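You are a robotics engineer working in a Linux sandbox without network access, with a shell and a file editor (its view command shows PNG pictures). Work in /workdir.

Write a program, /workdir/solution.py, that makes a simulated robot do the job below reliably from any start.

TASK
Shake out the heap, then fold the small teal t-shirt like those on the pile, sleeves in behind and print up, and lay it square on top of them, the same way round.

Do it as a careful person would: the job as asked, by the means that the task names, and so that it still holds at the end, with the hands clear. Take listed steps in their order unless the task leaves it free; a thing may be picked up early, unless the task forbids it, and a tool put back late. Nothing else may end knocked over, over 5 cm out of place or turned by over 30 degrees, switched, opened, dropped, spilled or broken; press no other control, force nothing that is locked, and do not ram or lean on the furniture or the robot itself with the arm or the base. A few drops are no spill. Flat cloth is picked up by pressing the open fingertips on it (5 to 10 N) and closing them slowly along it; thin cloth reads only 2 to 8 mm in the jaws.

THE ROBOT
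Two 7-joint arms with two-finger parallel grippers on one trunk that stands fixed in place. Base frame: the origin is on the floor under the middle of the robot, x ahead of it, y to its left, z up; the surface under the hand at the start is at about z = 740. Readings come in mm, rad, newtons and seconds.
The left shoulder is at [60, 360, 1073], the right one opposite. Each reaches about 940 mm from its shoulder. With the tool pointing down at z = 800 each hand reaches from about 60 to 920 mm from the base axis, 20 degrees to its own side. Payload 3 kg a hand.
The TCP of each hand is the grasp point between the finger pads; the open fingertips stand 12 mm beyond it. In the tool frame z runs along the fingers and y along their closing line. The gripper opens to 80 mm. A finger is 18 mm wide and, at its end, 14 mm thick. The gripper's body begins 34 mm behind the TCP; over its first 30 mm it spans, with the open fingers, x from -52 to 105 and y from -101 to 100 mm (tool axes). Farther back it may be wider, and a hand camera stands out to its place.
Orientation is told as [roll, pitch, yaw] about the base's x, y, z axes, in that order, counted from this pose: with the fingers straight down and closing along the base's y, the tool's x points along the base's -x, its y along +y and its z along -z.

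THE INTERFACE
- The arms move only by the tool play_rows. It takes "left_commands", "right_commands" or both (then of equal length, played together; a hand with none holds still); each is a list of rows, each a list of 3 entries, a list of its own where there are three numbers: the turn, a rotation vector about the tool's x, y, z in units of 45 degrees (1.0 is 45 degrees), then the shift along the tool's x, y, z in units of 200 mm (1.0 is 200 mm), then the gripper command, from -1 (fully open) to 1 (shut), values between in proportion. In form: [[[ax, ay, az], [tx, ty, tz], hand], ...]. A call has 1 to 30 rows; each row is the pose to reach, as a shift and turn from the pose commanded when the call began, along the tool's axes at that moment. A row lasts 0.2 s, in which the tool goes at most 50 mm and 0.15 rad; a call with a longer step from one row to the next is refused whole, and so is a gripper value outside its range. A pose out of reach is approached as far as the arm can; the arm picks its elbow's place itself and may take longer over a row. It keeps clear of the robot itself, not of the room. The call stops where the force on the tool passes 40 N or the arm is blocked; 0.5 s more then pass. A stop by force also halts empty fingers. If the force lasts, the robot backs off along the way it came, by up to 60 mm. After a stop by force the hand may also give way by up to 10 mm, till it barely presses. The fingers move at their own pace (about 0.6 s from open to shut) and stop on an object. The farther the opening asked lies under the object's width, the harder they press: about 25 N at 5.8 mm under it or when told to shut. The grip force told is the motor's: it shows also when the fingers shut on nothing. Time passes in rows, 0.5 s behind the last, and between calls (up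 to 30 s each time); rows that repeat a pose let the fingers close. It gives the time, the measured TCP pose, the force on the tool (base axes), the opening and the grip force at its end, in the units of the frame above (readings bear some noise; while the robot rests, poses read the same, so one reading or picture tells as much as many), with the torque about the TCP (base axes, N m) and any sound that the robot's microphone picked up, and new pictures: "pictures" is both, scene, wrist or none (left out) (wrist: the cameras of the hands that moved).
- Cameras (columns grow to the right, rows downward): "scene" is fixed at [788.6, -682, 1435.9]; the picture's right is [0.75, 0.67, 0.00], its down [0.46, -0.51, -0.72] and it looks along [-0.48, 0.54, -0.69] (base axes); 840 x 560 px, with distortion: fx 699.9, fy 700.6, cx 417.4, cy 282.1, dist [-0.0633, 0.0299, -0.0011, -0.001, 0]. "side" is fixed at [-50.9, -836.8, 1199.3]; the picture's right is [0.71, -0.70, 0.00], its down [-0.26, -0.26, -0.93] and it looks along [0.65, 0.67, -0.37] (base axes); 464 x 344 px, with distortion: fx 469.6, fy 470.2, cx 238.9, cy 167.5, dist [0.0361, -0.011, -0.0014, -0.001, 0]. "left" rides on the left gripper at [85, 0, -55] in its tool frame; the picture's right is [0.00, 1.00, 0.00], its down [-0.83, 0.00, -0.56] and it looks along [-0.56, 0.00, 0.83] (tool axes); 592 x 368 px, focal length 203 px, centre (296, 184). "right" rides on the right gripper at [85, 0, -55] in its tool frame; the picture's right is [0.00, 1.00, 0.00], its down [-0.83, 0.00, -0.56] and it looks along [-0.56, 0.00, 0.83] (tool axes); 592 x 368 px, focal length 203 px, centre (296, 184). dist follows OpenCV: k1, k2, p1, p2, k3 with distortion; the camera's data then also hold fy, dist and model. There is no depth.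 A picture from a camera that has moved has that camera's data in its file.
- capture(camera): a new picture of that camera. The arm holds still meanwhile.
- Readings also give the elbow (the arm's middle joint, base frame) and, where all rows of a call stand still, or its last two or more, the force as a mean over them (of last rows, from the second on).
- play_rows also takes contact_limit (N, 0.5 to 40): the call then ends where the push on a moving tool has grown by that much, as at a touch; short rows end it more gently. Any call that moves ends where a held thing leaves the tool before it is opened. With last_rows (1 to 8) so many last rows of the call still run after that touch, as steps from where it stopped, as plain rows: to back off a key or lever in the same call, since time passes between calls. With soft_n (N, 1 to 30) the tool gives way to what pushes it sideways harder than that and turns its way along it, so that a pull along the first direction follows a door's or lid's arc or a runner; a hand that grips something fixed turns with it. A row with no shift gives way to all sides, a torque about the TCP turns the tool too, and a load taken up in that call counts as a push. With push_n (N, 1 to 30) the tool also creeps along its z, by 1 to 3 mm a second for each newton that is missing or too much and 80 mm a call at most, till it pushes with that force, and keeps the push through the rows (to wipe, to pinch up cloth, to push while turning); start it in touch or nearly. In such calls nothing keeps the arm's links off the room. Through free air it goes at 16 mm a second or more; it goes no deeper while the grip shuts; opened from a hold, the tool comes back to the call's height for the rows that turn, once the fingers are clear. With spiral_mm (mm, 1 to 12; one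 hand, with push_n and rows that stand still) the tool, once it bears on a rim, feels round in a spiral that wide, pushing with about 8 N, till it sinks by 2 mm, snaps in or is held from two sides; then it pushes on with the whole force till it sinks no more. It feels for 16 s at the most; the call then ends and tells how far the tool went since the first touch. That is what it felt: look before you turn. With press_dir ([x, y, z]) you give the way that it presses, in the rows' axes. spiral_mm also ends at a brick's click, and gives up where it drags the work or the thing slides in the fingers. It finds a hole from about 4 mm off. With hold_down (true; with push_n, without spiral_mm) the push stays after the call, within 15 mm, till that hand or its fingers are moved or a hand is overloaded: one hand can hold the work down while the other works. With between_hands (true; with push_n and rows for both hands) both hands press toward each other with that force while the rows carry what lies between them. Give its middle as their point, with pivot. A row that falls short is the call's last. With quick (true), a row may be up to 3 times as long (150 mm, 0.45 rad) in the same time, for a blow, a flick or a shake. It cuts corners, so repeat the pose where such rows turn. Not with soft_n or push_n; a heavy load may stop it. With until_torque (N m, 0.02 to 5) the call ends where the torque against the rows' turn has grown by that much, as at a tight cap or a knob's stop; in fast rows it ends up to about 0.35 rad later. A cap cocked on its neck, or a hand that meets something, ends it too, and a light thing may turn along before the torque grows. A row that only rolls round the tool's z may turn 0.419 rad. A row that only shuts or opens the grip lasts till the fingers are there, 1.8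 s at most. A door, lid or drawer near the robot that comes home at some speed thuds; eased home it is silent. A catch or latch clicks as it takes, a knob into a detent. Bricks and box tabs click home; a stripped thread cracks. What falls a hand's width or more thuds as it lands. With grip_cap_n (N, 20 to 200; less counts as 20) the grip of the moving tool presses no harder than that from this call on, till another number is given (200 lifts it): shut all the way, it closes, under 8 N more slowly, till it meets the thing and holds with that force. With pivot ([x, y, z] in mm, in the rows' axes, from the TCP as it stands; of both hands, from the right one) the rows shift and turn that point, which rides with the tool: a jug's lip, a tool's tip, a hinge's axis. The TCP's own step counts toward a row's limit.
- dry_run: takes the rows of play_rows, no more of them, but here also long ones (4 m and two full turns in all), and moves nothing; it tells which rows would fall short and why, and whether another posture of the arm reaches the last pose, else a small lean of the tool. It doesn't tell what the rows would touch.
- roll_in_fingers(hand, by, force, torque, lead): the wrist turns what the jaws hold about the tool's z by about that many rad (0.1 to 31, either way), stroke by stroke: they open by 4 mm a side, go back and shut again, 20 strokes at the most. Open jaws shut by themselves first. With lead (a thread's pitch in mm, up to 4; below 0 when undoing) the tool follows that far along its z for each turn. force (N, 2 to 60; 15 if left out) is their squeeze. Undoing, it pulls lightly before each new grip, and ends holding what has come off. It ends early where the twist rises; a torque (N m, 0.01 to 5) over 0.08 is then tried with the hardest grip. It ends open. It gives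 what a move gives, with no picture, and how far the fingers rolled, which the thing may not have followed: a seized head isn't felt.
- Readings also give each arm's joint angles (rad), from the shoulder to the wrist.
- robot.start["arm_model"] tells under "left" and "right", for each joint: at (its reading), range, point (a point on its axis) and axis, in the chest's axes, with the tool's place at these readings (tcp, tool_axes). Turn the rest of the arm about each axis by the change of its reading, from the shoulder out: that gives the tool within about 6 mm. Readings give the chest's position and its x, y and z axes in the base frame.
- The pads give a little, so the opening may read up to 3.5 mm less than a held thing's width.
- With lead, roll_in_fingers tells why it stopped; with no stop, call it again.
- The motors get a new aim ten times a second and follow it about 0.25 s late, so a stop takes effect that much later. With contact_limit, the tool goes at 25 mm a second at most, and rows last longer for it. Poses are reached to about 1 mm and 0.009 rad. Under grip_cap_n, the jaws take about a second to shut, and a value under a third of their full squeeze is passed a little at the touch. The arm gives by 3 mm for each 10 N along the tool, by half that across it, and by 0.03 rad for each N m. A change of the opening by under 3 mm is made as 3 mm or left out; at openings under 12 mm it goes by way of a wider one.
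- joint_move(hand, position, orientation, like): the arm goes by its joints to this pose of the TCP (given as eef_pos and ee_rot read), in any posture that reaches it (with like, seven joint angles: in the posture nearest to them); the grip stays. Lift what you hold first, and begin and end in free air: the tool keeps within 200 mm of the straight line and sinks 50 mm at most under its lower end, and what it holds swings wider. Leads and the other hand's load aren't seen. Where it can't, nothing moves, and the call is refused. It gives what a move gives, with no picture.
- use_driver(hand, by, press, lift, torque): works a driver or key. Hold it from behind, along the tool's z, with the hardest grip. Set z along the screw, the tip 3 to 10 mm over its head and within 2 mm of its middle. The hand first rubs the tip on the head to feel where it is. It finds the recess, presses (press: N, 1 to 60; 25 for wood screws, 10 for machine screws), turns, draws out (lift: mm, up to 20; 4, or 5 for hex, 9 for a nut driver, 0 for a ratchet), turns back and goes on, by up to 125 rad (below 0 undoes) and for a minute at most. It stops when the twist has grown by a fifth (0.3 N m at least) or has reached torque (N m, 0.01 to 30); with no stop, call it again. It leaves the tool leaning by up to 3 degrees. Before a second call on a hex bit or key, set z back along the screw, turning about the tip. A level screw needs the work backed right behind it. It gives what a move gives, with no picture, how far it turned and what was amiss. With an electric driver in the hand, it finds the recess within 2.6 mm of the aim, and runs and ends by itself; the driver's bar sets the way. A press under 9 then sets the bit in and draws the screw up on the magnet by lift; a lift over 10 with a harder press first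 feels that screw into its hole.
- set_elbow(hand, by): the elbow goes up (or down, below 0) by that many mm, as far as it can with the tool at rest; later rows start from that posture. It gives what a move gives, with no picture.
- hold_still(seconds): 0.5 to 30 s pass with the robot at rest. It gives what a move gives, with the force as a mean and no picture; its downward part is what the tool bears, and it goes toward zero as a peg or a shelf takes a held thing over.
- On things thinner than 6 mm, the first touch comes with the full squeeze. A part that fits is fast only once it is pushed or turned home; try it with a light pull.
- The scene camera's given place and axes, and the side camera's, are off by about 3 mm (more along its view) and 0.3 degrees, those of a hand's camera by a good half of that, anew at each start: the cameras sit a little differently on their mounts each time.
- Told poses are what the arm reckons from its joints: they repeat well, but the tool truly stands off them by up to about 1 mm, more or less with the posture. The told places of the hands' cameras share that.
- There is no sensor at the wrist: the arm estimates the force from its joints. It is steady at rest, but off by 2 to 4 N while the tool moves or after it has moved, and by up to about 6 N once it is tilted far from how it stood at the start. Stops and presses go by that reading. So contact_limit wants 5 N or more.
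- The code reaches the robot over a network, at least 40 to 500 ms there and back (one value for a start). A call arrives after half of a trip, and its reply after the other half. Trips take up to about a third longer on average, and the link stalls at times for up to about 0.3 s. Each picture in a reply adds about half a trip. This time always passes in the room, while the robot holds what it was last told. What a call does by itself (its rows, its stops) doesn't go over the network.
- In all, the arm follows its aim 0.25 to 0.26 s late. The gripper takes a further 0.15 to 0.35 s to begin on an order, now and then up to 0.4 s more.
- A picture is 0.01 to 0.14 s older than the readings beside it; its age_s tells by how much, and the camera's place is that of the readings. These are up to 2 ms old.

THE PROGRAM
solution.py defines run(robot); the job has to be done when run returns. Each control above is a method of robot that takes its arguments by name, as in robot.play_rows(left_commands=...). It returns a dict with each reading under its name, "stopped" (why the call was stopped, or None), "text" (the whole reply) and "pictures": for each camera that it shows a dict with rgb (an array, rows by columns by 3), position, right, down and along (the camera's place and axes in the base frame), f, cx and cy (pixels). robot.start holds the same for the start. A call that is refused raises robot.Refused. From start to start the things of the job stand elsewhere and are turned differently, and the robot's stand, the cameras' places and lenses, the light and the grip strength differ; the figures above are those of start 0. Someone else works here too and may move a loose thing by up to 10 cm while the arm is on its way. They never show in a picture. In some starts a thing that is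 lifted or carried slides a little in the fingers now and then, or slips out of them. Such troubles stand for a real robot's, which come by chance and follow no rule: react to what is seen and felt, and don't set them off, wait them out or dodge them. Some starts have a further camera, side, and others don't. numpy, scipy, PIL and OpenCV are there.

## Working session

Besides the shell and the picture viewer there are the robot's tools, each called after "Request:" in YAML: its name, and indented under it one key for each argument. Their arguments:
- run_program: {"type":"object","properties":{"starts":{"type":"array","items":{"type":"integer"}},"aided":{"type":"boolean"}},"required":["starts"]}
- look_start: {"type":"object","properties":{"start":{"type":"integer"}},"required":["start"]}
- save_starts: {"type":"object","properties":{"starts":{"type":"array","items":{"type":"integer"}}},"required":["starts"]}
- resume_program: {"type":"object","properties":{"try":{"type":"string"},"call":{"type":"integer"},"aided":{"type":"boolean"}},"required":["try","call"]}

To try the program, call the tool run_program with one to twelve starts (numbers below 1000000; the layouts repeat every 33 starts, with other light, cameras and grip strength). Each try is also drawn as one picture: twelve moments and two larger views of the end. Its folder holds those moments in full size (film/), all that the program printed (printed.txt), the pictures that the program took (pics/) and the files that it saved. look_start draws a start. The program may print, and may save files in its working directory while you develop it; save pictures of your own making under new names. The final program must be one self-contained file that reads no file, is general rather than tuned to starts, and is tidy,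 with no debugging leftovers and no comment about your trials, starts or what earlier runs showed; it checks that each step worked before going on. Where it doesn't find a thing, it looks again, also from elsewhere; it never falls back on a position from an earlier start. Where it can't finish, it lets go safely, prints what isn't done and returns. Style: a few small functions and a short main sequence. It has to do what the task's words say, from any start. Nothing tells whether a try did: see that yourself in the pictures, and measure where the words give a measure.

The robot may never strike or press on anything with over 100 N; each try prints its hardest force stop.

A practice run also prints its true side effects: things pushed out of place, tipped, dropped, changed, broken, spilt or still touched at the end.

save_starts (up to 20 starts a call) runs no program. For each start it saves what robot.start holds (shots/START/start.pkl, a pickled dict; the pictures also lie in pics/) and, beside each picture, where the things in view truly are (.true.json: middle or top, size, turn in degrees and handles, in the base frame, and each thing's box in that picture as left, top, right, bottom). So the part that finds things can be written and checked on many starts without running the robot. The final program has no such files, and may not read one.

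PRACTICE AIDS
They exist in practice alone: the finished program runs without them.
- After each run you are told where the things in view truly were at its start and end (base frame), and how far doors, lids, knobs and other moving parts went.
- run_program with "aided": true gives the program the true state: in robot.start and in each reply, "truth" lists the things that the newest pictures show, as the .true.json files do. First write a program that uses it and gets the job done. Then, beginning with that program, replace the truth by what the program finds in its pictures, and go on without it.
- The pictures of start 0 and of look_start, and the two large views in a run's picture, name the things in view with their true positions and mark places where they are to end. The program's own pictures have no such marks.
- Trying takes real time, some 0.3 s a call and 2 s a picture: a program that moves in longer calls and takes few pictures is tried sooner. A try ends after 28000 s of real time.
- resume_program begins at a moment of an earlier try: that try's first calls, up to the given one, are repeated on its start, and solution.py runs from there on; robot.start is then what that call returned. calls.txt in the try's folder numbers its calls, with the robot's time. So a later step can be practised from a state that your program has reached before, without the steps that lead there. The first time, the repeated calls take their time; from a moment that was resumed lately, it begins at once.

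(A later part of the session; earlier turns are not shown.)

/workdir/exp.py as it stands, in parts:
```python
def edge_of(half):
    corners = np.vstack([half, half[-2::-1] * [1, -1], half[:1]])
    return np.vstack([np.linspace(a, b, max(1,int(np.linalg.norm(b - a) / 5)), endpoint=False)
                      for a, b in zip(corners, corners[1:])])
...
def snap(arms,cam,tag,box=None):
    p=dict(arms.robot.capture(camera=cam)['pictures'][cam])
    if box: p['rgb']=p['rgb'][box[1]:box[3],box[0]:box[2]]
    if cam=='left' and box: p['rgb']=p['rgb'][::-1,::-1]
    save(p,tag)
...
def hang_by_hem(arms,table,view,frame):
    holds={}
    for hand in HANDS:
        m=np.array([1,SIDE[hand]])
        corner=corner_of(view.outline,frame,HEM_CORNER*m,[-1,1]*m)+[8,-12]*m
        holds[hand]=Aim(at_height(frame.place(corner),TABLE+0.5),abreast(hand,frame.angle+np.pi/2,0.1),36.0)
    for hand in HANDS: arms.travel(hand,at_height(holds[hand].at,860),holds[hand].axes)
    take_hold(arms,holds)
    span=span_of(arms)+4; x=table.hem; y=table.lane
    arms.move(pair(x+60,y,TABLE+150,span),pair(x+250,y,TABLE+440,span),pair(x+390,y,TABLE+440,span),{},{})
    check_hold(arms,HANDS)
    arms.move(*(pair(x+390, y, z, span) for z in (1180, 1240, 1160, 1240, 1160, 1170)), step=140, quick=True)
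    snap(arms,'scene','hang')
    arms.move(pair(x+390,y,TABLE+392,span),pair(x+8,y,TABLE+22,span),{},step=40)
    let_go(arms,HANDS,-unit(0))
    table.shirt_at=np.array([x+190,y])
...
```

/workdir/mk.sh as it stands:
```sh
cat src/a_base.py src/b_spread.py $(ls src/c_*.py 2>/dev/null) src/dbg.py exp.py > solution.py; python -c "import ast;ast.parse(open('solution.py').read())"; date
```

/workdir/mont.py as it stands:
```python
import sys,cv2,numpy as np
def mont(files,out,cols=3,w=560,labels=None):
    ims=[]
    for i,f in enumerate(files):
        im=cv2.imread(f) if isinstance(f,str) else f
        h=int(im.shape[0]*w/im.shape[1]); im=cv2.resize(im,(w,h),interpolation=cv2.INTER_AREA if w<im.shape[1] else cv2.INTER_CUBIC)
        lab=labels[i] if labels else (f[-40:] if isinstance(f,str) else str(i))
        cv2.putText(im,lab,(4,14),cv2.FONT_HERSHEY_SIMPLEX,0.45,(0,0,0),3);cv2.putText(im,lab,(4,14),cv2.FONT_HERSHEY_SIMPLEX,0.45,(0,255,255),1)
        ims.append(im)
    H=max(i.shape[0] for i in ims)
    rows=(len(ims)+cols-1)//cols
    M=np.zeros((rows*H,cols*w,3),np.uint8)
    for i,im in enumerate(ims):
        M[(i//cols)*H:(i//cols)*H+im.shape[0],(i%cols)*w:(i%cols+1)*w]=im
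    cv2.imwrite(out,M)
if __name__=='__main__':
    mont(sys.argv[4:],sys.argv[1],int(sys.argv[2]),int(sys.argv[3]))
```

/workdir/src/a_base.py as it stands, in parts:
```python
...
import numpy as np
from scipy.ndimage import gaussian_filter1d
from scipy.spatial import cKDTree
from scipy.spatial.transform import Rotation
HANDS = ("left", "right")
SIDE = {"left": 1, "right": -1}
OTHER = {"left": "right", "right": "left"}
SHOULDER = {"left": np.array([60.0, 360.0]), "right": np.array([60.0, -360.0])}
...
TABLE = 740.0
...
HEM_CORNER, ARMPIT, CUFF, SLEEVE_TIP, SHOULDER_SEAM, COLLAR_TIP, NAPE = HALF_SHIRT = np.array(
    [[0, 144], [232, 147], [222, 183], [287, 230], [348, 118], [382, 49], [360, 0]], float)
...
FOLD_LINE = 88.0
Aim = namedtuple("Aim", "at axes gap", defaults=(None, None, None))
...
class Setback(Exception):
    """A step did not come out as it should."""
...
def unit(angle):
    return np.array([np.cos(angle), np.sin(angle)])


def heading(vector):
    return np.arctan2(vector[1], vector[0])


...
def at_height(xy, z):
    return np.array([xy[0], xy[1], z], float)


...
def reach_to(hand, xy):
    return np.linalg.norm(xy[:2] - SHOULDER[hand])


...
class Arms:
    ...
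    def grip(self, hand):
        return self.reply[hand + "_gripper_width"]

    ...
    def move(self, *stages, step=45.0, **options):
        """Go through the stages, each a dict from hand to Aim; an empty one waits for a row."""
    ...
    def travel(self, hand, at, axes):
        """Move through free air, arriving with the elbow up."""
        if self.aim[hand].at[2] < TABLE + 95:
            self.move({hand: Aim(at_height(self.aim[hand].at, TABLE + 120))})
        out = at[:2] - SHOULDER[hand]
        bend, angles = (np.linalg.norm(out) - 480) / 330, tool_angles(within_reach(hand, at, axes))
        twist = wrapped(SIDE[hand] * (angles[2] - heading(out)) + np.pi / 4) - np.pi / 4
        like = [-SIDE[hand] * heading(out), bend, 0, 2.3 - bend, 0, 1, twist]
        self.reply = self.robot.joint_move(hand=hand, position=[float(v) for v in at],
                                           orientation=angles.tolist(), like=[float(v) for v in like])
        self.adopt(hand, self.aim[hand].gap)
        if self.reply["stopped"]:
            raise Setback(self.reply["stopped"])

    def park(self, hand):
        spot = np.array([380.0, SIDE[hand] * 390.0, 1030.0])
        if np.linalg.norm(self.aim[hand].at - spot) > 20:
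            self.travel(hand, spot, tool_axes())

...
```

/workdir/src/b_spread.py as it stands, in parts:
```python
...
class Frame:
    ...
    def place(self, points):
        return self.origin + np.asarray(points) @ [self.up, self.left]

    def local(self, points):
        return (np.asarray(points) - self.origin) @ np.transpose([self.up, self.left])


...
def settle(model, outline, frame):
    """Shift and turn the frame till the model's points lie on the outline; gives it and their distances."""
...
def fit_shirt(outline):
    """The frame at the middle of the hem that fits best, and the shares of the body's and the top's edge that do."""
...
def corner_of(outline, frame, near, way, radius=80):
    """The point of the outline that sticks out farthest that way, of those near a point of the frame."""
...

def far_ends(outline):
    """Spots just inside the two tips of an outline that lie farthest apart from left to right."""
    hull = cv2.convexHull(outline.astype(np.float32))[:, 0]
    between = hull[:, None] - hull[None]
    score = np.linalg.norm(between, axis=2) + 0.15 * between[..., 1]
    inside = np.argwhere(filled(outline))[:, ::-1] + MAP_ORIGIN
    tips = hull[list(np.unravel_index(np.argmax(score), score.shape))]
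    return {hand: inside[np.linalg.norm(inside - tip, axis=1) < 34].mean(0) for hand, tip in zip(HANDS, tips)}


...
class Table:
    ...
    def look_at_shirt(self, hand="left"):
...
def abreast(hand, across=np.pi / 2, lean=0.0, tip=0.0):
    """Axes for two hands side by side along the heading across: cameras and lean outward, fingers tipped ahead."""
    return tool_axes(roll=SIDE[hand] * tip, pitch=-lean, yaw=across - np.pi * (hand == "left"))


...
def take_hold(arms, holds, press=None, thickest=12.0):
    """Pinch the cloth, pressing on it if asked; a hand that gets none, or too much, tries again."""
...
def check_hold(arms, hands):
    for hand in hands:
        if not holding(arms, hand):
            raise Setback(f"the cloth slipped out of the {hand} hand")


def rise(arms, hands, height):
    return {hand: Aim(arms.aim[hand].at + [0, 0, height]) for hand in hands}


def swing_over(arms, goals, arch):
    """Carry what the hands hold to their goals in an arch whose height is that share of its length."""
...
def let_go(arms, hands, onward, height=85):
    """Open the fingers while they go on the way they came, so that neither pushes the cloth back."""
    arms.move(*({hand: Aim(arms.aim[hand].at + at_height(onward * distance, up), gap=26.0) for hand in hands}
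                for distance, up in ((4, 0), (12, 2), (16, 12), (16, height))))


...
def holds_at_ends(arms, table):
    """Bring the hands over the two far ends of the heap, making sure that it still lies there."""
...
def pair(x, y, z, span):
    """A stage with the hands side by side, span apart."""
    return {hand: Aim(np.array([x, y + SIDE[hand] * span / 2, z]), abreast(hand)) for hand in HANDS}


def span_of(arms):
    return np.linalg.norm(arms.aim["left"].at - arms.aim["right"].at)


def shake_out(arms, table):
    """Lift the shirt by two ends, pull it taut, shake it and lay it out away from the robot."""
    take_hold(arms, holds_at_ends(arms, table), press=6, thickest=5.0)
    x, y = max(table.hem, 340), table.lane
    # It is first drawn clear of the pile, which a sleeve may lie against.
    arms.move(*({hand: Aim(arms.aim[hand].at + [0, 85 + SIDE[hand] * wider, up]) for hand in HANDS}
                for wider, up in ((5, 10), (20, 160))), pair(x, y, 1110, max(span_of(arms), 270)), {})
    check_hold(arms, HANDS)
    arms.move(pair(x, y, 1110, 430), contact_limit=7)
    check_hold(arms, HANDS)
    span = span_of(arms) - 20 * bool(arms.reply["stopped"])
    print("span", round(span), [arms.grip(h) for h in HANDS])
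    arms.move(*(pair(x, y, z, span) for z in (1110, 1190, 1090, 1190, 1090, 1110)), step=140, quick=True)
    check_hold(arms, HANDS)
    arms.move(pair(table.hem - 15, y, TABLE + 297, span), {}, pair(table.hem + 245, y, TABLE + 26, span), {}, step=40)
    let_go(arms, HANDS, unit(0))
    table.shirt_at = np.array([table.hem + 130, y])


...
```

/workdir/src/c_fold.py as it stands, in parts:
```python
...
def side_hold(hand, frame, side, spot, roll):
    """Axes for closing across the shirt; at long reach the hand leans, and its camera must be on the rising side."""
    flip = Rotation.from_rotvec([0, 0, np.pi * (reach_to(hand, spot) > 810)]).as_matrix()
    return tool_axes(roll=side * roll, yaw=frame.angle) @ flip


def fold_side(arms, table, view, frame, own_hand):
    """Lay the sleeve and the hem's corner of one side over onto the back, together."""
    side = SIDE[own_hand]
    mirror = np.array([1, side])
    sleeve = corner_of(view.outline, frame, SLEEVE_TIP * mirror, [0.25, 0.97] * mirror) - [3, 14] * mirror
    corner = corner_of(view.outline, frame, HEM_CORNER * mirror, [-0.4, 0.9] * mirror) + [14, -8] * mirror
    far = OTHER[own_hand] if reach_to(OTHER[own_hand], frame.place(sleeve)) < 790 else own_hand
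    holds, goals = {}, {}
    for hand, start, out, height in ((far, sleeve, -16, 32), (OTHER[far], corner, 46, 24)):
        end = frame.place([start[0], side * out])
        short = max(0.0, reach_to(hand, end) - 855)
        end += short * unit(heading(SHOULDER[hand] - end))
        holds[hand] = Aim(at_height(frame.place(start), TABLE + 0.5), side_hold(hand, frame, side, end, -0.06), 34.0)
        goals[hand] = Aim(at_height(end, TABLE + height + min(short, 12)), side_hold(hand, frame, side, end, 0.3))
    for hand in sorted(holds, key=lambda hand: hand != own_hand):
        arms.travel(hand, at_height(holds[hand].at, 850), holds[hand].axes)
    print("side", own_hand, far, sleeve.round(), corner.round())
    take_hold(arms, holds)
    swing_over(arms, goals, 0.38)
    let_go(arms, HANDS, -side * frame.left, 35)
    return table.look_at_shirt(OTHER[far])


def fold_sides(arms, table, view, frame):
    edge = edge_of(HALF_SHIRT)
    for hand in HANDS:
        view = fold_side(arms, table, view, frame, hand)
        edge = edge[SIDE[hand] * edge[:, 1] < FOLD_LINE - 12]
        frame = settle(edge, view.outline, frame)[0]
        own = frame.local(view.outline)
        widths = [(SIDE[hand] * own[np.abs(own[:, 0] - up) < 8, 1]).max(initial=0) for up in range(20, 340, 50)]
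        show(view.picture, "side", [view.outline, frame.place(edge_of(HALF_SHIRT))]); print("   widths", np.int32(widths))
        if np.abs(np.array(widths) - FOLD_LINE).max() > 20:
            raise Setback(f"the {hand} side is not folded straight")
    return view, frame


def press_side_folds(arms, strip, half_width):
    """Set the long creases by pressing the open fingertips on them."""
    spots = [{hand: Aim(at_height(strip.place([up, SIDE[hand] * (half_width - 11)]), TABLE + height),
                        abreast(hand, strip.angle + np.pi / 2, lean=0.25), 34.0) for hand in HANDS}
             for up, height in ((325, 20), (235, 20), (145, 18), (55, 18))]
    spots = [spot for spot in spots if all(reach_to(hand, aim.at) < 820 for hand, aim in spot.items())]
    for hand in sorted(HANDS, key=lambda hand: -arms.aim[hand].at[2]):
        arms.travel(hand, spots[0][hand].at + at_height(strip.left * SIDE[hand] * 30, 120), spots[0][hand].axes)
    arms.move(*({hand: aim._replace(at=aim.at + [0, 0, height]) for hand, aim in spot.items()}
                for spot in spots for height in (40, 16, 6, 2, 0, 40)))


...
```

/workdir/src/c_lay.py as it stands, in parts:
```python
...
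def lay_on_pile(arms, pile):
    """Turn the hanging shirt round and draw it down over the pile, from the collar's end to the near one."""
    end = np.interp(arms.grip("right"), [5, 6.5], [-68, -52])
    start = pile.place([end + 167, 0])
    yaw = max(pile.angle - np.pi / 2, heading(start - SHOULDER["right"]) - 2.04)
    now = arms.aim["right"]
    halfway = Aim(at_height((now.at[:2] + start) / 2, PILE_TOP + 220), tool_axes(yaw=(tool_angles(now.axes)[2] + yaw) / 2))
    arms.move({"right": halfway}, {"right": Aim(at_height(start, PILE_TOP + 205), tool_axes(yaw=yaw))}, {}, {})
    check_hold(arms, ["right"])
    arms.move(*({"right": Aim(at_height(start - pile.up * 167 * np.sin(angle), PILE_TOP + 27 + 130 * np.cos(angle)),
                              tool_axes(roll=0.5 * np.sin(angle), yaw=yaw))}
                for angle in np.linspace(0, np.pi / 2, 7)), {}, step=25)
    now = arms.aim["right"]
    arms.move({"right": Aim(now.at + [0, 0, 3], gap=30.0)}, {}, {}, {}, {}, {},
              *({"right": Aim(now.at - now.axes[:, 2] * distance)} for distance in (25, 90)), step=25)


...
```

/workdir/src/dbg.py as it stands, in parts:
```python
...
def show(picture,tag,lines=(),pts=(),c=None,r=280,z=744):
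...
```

Request:
resume_program:
  try: "039_start0"
  call: 25

```text
start 0: the program ran to its end; ended at 80 s after 15 calls; force stops 0; side effects: none; picture: runs/051_start0/film.png
truly, at the start (base frame, mm): small teal t-shirt middle [437.0, -487.0, 774.0], its own corners (two of the hem, then the upper outer ends) [[535.0, -458.0, 743.0], [443.0, -452.0, 741.0], [370.0, -413.0, 744.0], [468.0, -584.0, 741.0]], the middle of its top edge [341.0, -525.0, 751.0], 23% lying open; folded teal t-shirt middle [430.0, -768.0, 774.0], turned -86.0 degrees; folded teal t-shirt middle [436.0, -762.0, 754.0], turned -89.0 degrees; shirt board middle [435.0, -764.0, 742.0], turned -88.0 degrees; wooden greeting tag middle [774.0, 65.0, 769.0], turned -90.0 degrees
truly, at the end (base frame, mm): small teal t-shirt middle [455.0, -132.0, 745.0], its own corners (two of the hem, then the upper outer ends) [[263.0, -264.0, 749.0], [256.0, 4.0, 751.0], [516.0, 25.0, 741.0], [534.0, -272.0, 741.0]], the middle of its top edge [632.0, -131.0, 742.0], 92% lying open
grip {'left': 3.1, 'right': 2.6}
flat 1.0 1.0
```

Request:
resume_program:
  try: "039_start2"
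  call: 27

```text
start 2: the program ran to its end; ended at 82 s after 15 calls; force stops 0; side effects: none; picture: runs/052_start2/film.png
truly, at the start (base frame, mm): small teal t-shirt middle [627.0, -49.0, 774.0], its own corners (two of the hem, then the upper outer ends) [[723.0, -16.0, 743.0], [631.0, -14.0, 741.0], [557.0, 23.0, 744.0], [661.0, -145.0, 741.0]], the middle of its top edge [532.0, -90.0, 751.0], 23% lying open; folded teal t-shirt middle [575.0, -331.0, 774.0], turned -109.0 degrees; folded teal t-shirt middle [579.0, -328.0, 754.0], turned -111.0 degrees; shirt board middle [581.0, -329.0, 742.0], turned -110.0 degrees
truly, at the end (base frame, mm): small teal t-shirt middle [551.0, 99.0, 745.0], its own corners (two of the hem, then the upper outer ends) [[358.0, -51.0, 745.0], [358.0, 230.0, 750.0], [610.0, 263.0, 741.0], [611.0, -59.0, 743.0]], the middle of its top edge [728.0, 103.0, 742.0], 94% lying open; folded teal t-shirt middle [575.0, -331.0, 774.0], turned -109.0 degrees; folded teal t-shirt middle [579.0, -328.0, 754.0], turned -111.0 degrees; shirt board middle [581.0, -329.0, 742.0], turned -110.0 degrees
grip {'left': 2.6, 'right': 1.9}
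flat 1.0 1.0
```

```bash
cd /workdir && python mont.py tmp/a.png 4 450 runs/05[012]_*/d*.jpg
```

```text
(no output)
```

View /workdir/tmp/a.png

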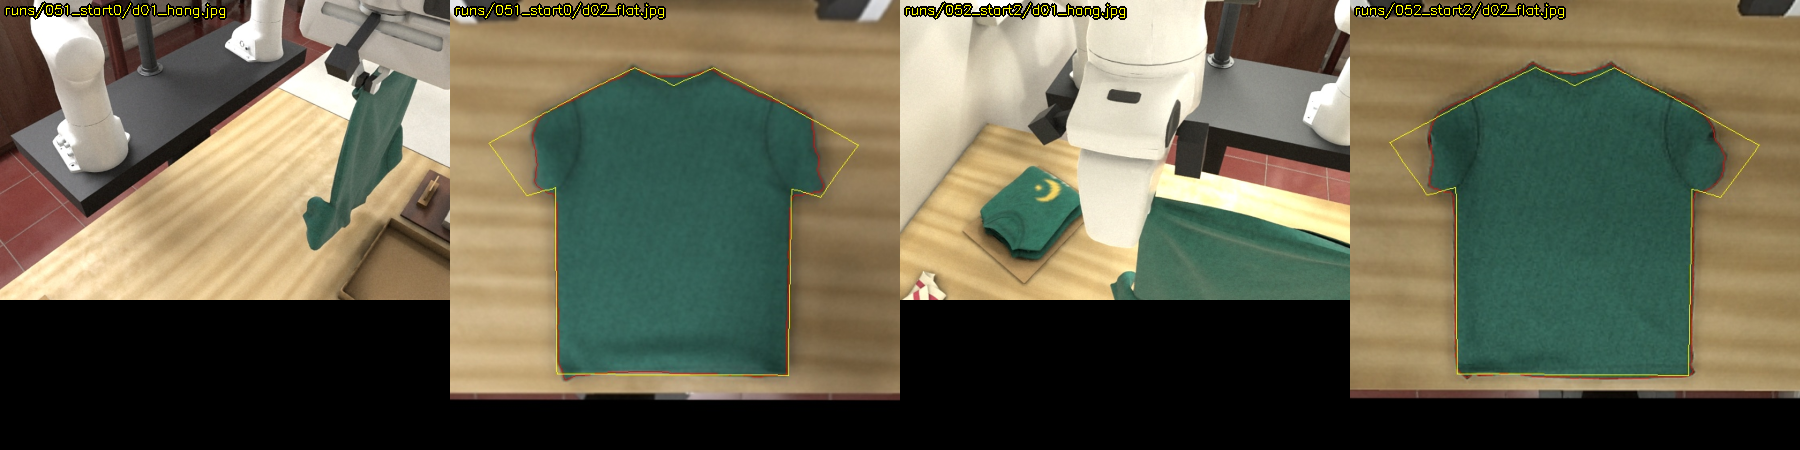

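```bash
cd /workdir && python - <<'E'
s=open('exp.py').read()
a=s.index("    arms.move(pair(x+60"); b=s.index("    let_go(arms,HANDS,-unit(0))")
s=s[:a]+'''    xs=max(x,340)
    arms.move(pair(xs,y,TABLE+150,span),pair(xs,y,TABLE+430,span),{},{},step=35)
    check_hold(arms,HANDS)
    snap(arms,'scene','hang')
    arms.move(pair(x+385,y,TABLE+415,span),{},{},{},step=30)
    snap(arms,'scene','hang')
    arms.move(pair(x+385,y,TABLE+388,span),pair(x+8,y,TABLE+22,span),{},step=40)
'''+s[b:]
open('exp.py','w').write(s)
E
sh mk.sh
```

```text
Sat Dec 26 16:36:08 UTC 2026
```

Request:
resume_program:
  try: "039_start16"
  call: 25

```text
start 16: the program ran to its end; ended at 87 s after 15 calls; force stops 0; side effects: none; picture: runs/053_start16/film.png
truly, at the start (base frame, mm): small teal t-shirt middle [737.0, -220.0, 774.0], its own corners (two of the hem, then the upper outer ends) [[824.0, -166.0, 743.0], [733.0, -185.0, 741.0], [653.0, -166.0, 744.0], [793.0, -305.0, 741.0]], the middle of its top edge [655.0, -282.0, 751.0], 23% lying open; folded teal t-shirt middle [700.0, -492.0, 774.0], turned -66.0 degrees; folded teal t-shirt middle [701.0, -482.0, 754.0], turned -68.0 degrees
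truly, at the end (base frame, mm): small teal t-shirt middle [693.0, 0.0, 745.0], its own corners (two of the hem, then the upper outer ends) [[496.0, -143.0, 746.0], [496.0, 140.0, 745.0], [756.0, 169.0, 741.0], [780.0, -158.0, 741.0]], the middle of its top edge [870.0, 2.0, 742.0], 94% lying open; folded teal t-shirt middle [700.0, -492.0, 774.0], turned -66.0 degrees; folded teal t-shirt middle [701.0, -482.0, 754.0], turned -68.0 degrees; shirt board middle [703.0, -487.0, 742.0], turned -67.0 degrees
grip {'left': 2.6, 'right': 3.2}
flat 1.0 1.0
```

Request:
resume_program:
  try: "039_start0"
  call: 25

```text
start 0: the program ran to its end; ended at 81 s after 16 calls; force stops 0; side effects: none; picture: runs/054_start0/film.png
truly, at the start (base frame, mm): small teal t-shirt middle [437.0, -487.0, 774.0], its own corners (two of the hem, then the upper outer ends) [[535.0, -458.0, 743.0], [443.0, -452.0, 741.0], [370.0, -413.0, 744.0], [468.0, -584.0, 741.0]], the middle of its top edge [341.0, -525.0, 751.0], 23% lying open; folded teal t-shirt middle [430.0, -768.0, 774.0], turned -86.0 degrees; folded teal t-shirt middle [436.0, -762.0, 754.0], turned -89.0 degrees; shirt board middle [435.0, -764.0, 742.0], turned -88.0 degrees; wooden greeting tag middle [774.0, 65.0, 769.0], turned -90.0 degrees
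truly, at the end (base frame, mm): small teal t-shirt middle [454.0, -135.0, 745.0], its own corners (two of the hem, then the upper outer ends) [[269.0, -263.0, 748.0], [259.0, 1.0, 746.0], [510.0, 27.0, 741.0], [522.0, -279.0, 741.0]], the middle of its top edge [630.0, -134.0, 742.0], 91% lying open
grip {'left': 2.9, 'right': 2.6}
flat 1.0 1.0
```

Request:
resume_program:
  try: "039_start2"
  call: 27

```text
start 2: the program ran to its end; ended at 82 s after 16 calls; force stops 0; side effects: none; picture: runs/055_start2/film.png
truly, at the start (base frame, mm): small teal t-shirt middle [627.0, -49.0, 774.0], its own corners (two of the hem, then the upper outer ends) [[723.0, -16.0, 743.0], [631.0, -14.0, 741.0], [557.0, 23.0, 744.0], [661.0, -145.0, 741.0]], the middle of its top edge [532.0, -90.0, 751.0], 23% lying open; folded teal t-shirt middle [575.0, -331.0, 774.0], turned -109.0 degrees; folded teal t-shirt middle [579.0, -328.0, 754.0], turned -111.0 degrees; shirt board middle [581.0, -329.0, 742.0], turned -110.0 degrees
truly, at the end (base frame, mm): small teal t-shirt middle [550.0, 99.0, 745.0], its own corners (two of the hem, then the upper outer ends) [[355.0, -49.0, 745.0], [354.0, 235.0, 756.0], [607.0, 262.0, 741.0], [621.0, -43.0, 741.0]], the middle of its top edge [727.0, 103.0, 742.0], 95% lying open; folded teal t-shirt middle [575.0, -331.0, 774.0], turned -109.0 degrees; folded teal t-shirt middle [579.0, -328.0, 754.0], turned -111.0 degrees; shirt board middle [581.0, -329.0, 742.0], turned -110.0 degrees
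grip {'left': 2.6, 'right': 1.9}
flat 1.0 1.0
```

```bash
cd /workdir && python mont.py tmp/a.png 3 480 runs/05[345]_*/d*.jpg
```

```text
(no output)
```

View /workdir/tmp/a.png

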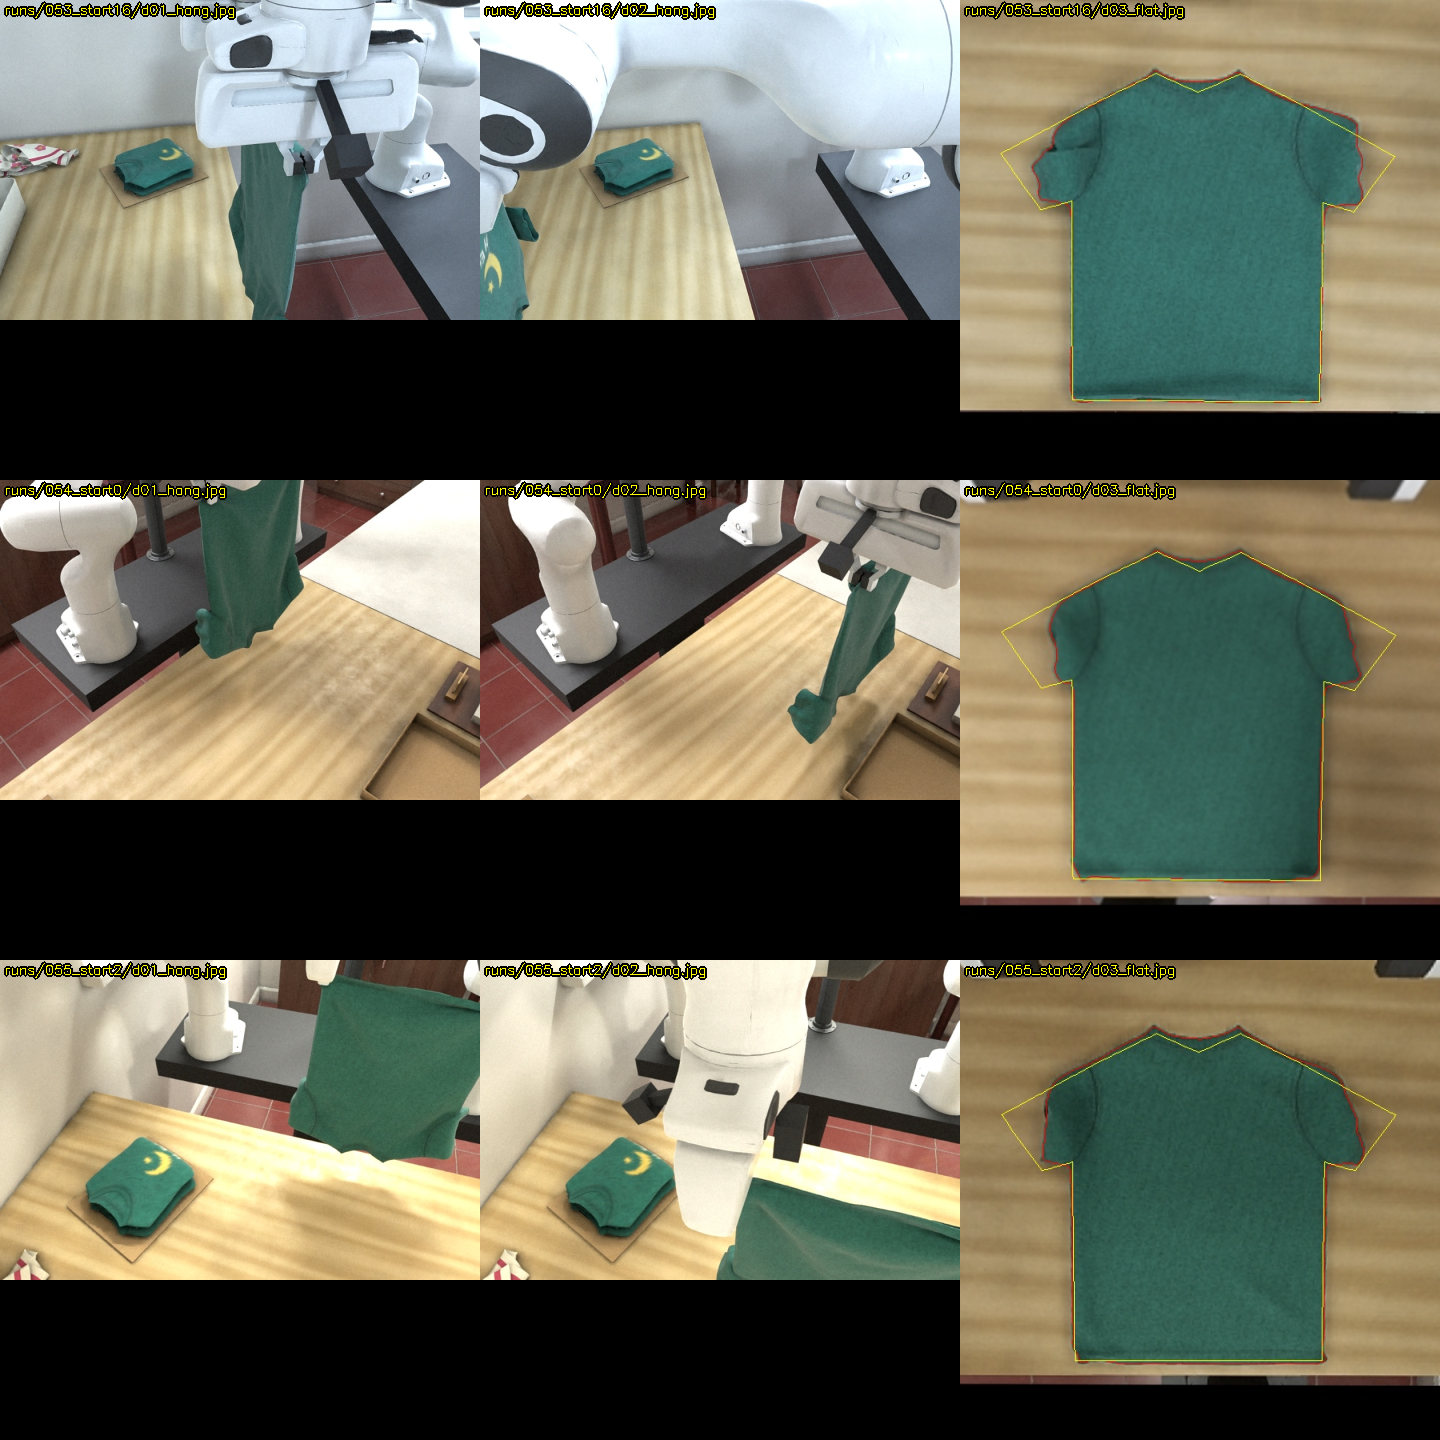

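```bash
cd /workdir && mkdir -p old/src2 && cp src/*.py old/src2/ && python - <<'E'
s=open('src/a_base.py').read()
s=s.replace("from scipy.ndimage import gaussian_filter1d\n","")
s=s.replace('''        self.reply = self.robot.joint_move(hand=hand, position=[float(v) for v in at],
                                           orientation=angles.tolist(), like=[float(v) for v in like])
''','''        try:
            self.reply = self.robot.joint_move(hand=hand, position=[float(v) for v in at],
                                               orientation=angles.tolist(), like=[float(v) for v in like])
        except self.robot.Refused:
            print("REFUSED", hand, at.round())
            return self.move({hand: Aim(at_height(at, max(at[2], self.aim[hand].at[2])), axes)}, {hand: Aim(at)}, {})
''')
open('src/a_base.py','w').write(s)
s=open('src/b_spread.py').read()
a=s.index("def shake_out(")
s=s[:a]+'''def shake(arms):
    check_hold(arms, HANDS)
    arms.move(*(rise(arms, HANDS, height) for height in (0, 80, -20, 80, -20, 0)), step=140, quick=True)
    check_hold(arms, HANDS)


def shake_out(arms, table):
    """Lift the shirt by two ends, pull it taut, shake it and lay it out away from the robot."""
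    take_hold(arms, holds_at_ends(arms, table), press=6, thickest=5.0)
    x, y = max(table.hem, 340), table.lane
    # It is first drawn clear of the pile, which a sleeve may lie against.
    arms.move(*({hand: Aim(arms.aim[hand].at + [0, 85 + SIDE[hand] * wider, up]) for hand in HANDS}
                for wider, up in ((5, 10), (20, 160))), pair(x, y, 1110, max(span_of(arms), 270)), {})
    check_hold(arms, HANDS)
    arms.move(pair(x, y, 1110, 430), contact_limit=7)
    span = span_of(arms) - 20 * bool(arms.reply["stopped"])
    print("span", round(span), [arms.grip(h) for h in HANDS])
    arms.move(pair(x, y, 1110, span))
    shake(arms)
    arms.move(pair(table.front + 45, y, TABLE + 297, span), {}, pair(table.front + 305, y, TABLE + 26, span), {}, step=40)
    let_go(arms, HANDS, unit(0))
    table.shirt_at = np.array([table.front + 190, y])


def draw_out_by_hem(arms, table, view, frame):
    """Hang the shirt from the corners of its hem and lay it down towards the robot, collar first."""
    holds = {}
    for hand in HANDS:
        mirror = np.array([1, SIDE[hand]])
        corner = corner_of(view.outline, frame, HEM_CORNER * mirror, [-1, 1] * mirror) + [8, -12] * mirror
        holds[hand] = Aim(at_height(frame.place(corner), TABLE + 0.5), abreast(hand, frame.angle + np.pi / 2, 0.1), 36.0)
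        arms.travel(hand, at_height(holds[hand].at, 860), holds[hand].axes)
    take_hold(arms, holds)
    x, y, span = table.hem, table.lane, span_of(arms) + 4
    arms.move(pair(x + 100, y, TABLE + 150, span), pair(x + 220, y, TABLE + 425, span), {})
    shake(arms)
    far = min(x + 385, 915)
    arms.move(pair(far, y, TABLE + 410, span), {}, {}, pair(far, y, TABLE + 388, span), pair(x + 8, y, TABLE + 22, span), {}, step=40)
    check_hold(arms, HANDS)
    let_go(arms, HANDS, -unit(0))
    table.shirt_at = np.array([x + 190, y])


def spread_out(arms, table):
    """Get the shirt to lie flat on its front with the collar away from the robot."""
    shake_out(arms, table)
    view = table.look_at_shirt()
    frame, body, top = fit_shirt(view.outline)
    show(view.picture, "lay", [view.outline, frame.place(edge_of(HALF_SHIRT))]); print("lay", round(body, 2), round(top, 2), frame.origin.round())
    if body > 0.6:
        draw_out_by_hem(arms, table, view, frame)
        view = table.look_at_shirt("right")
        frame, body, top = fit_shirt(view.outline)
        show(view.picture, "flat", [view.outline, frame.place(edge_of(HALF_SHIRT))]); print("flat", round(body, 2), round(top, 2))
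    if body < 0.75 or top < 0.7:
        raise Setback("the shirt does not lie flat")
    return view, frame
'''
s=s.replace('''def far_ends(outline):''','''def reach_out(outline, frame, side, up):
    """How far out the outline reaches on that side, at that distance up from the hem."""
    own = frame.local(outline)
    return (side * own[np.abs(own[:, 0] - up) < 9, 1]).max(initial=0)


def far_ends(outline):''')
open('src/b_spread.py','w').write(s)
s=open('src/c_fold.py').read()
a=s.index("def fold_side(");b=s.index("def press_side_folds")
s=s[:a]+'''def fold_side(arms, table, view, frame, own_hand):
    """Lay the sleeve and the hem's corner of one side over onto the back, together."""
    side, other = SIDE[own_hand], OTHER[own_hand]
    sleeve, corner = ([up, side * (reach_out(view.outline, frame, side, up) - inside)] for up, inside in ((283, 11), (17, 8)))
    far = other if reach_to(other, frame.place(sleeve)) < 790 else own_hand
    holds, goals = {}, {}
    for hand, start, gap, height in ((far, sleeve, 40.0, 32), (OTHER[far], corner, 34.0, 24)):
        flap = abs(start[1]) - FOLD_LINE
        end = frame.place([start[0], side * (FOLD_LINE + 6 - 0.86 * flap)])
        short = max(0.0, reach_to(hand, end) - 855)
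        end += short * unit(heading(SHOULDER[hand] - end))
        holds[hand] = Aim(at_height(frame.place(start), TABLE + 0.5), side_hold(hand, frame, side, end, -0.06), gap)
        goals[hand] = Aim(at_height(end, TABLE + height + min(short, 12)), side_hold(hand, frame, side, end, 0.3))
    arms.park(own_hand)
    for hand in (other, own_hand):
        arms.travel(hand, at_height(holds[hand].at, 850), holds[hand].axes)
    print("side", own_hand, far, np.round(sleeve), np.round(corner))
    take_hold(arms, holds)
    swing_over(arms, goals, 0.38)
    let_go(arms, HANDS, -side * frame.left, 35)
    return table.look_at_shirt(OTHER[far])


def fold_sides(arms, table, view, frame):
    edge = edge_of(HALF_SHIRT)
    for hand in HANDS:
        view = fold_side(arms, table, view, frame, hand)
        edge = edge[SIDE[hand] * edge[:, 1] < FOLD_LINE - 12]
        frame = settle(edge, view.outline, frame)[0]
        widths = [reach_out(view.outline, frame, SIDE[hand], up) for up in range(20, 340, 50)]
        show(view.picture, "side", [view.outline, frame.place(edge_of(HALF_SHIRT))]); print("   widths", np.int32(widths))
        if np.abs(np.array(widths) - FOLD_LINE).max() > 20:
            raise Setback(f"the {hand} side is not folded straight")
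    return view, frame


'''+s[b:]
open('src/c_fold.py','w').write(s)
s=open('src/c_lay.py').read()
s=s.replace("[-68, -52]","[-58, -42]")
open('src/c_lay.py','w').write(s)
E
cp exp_full.py exp.py; sed -i '/check_pile(table, pile)/{x;s/^/x/;/^x$/{x;d};x}' exp.py; cat exp.py; sh mk.sh
```

```text
@guarded
def run(robot):
    arms = Arms(robot)
    table = Table(arms); print('front',table.front,'lane',table.lane)
    view, frame = spread_out(arms, table)
    view, frame = fold_sides(arms, table, view, frame)
    packet = fold_in_half(arms, table, view, frame)
    pile = find_pile(table)
    lift_by_crease(arms, packet)
    lay_on_pile(arms, pile)
    pat_flat(arms, pile)
    check_pile(table, pile)
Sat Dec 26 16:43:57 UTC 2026
```

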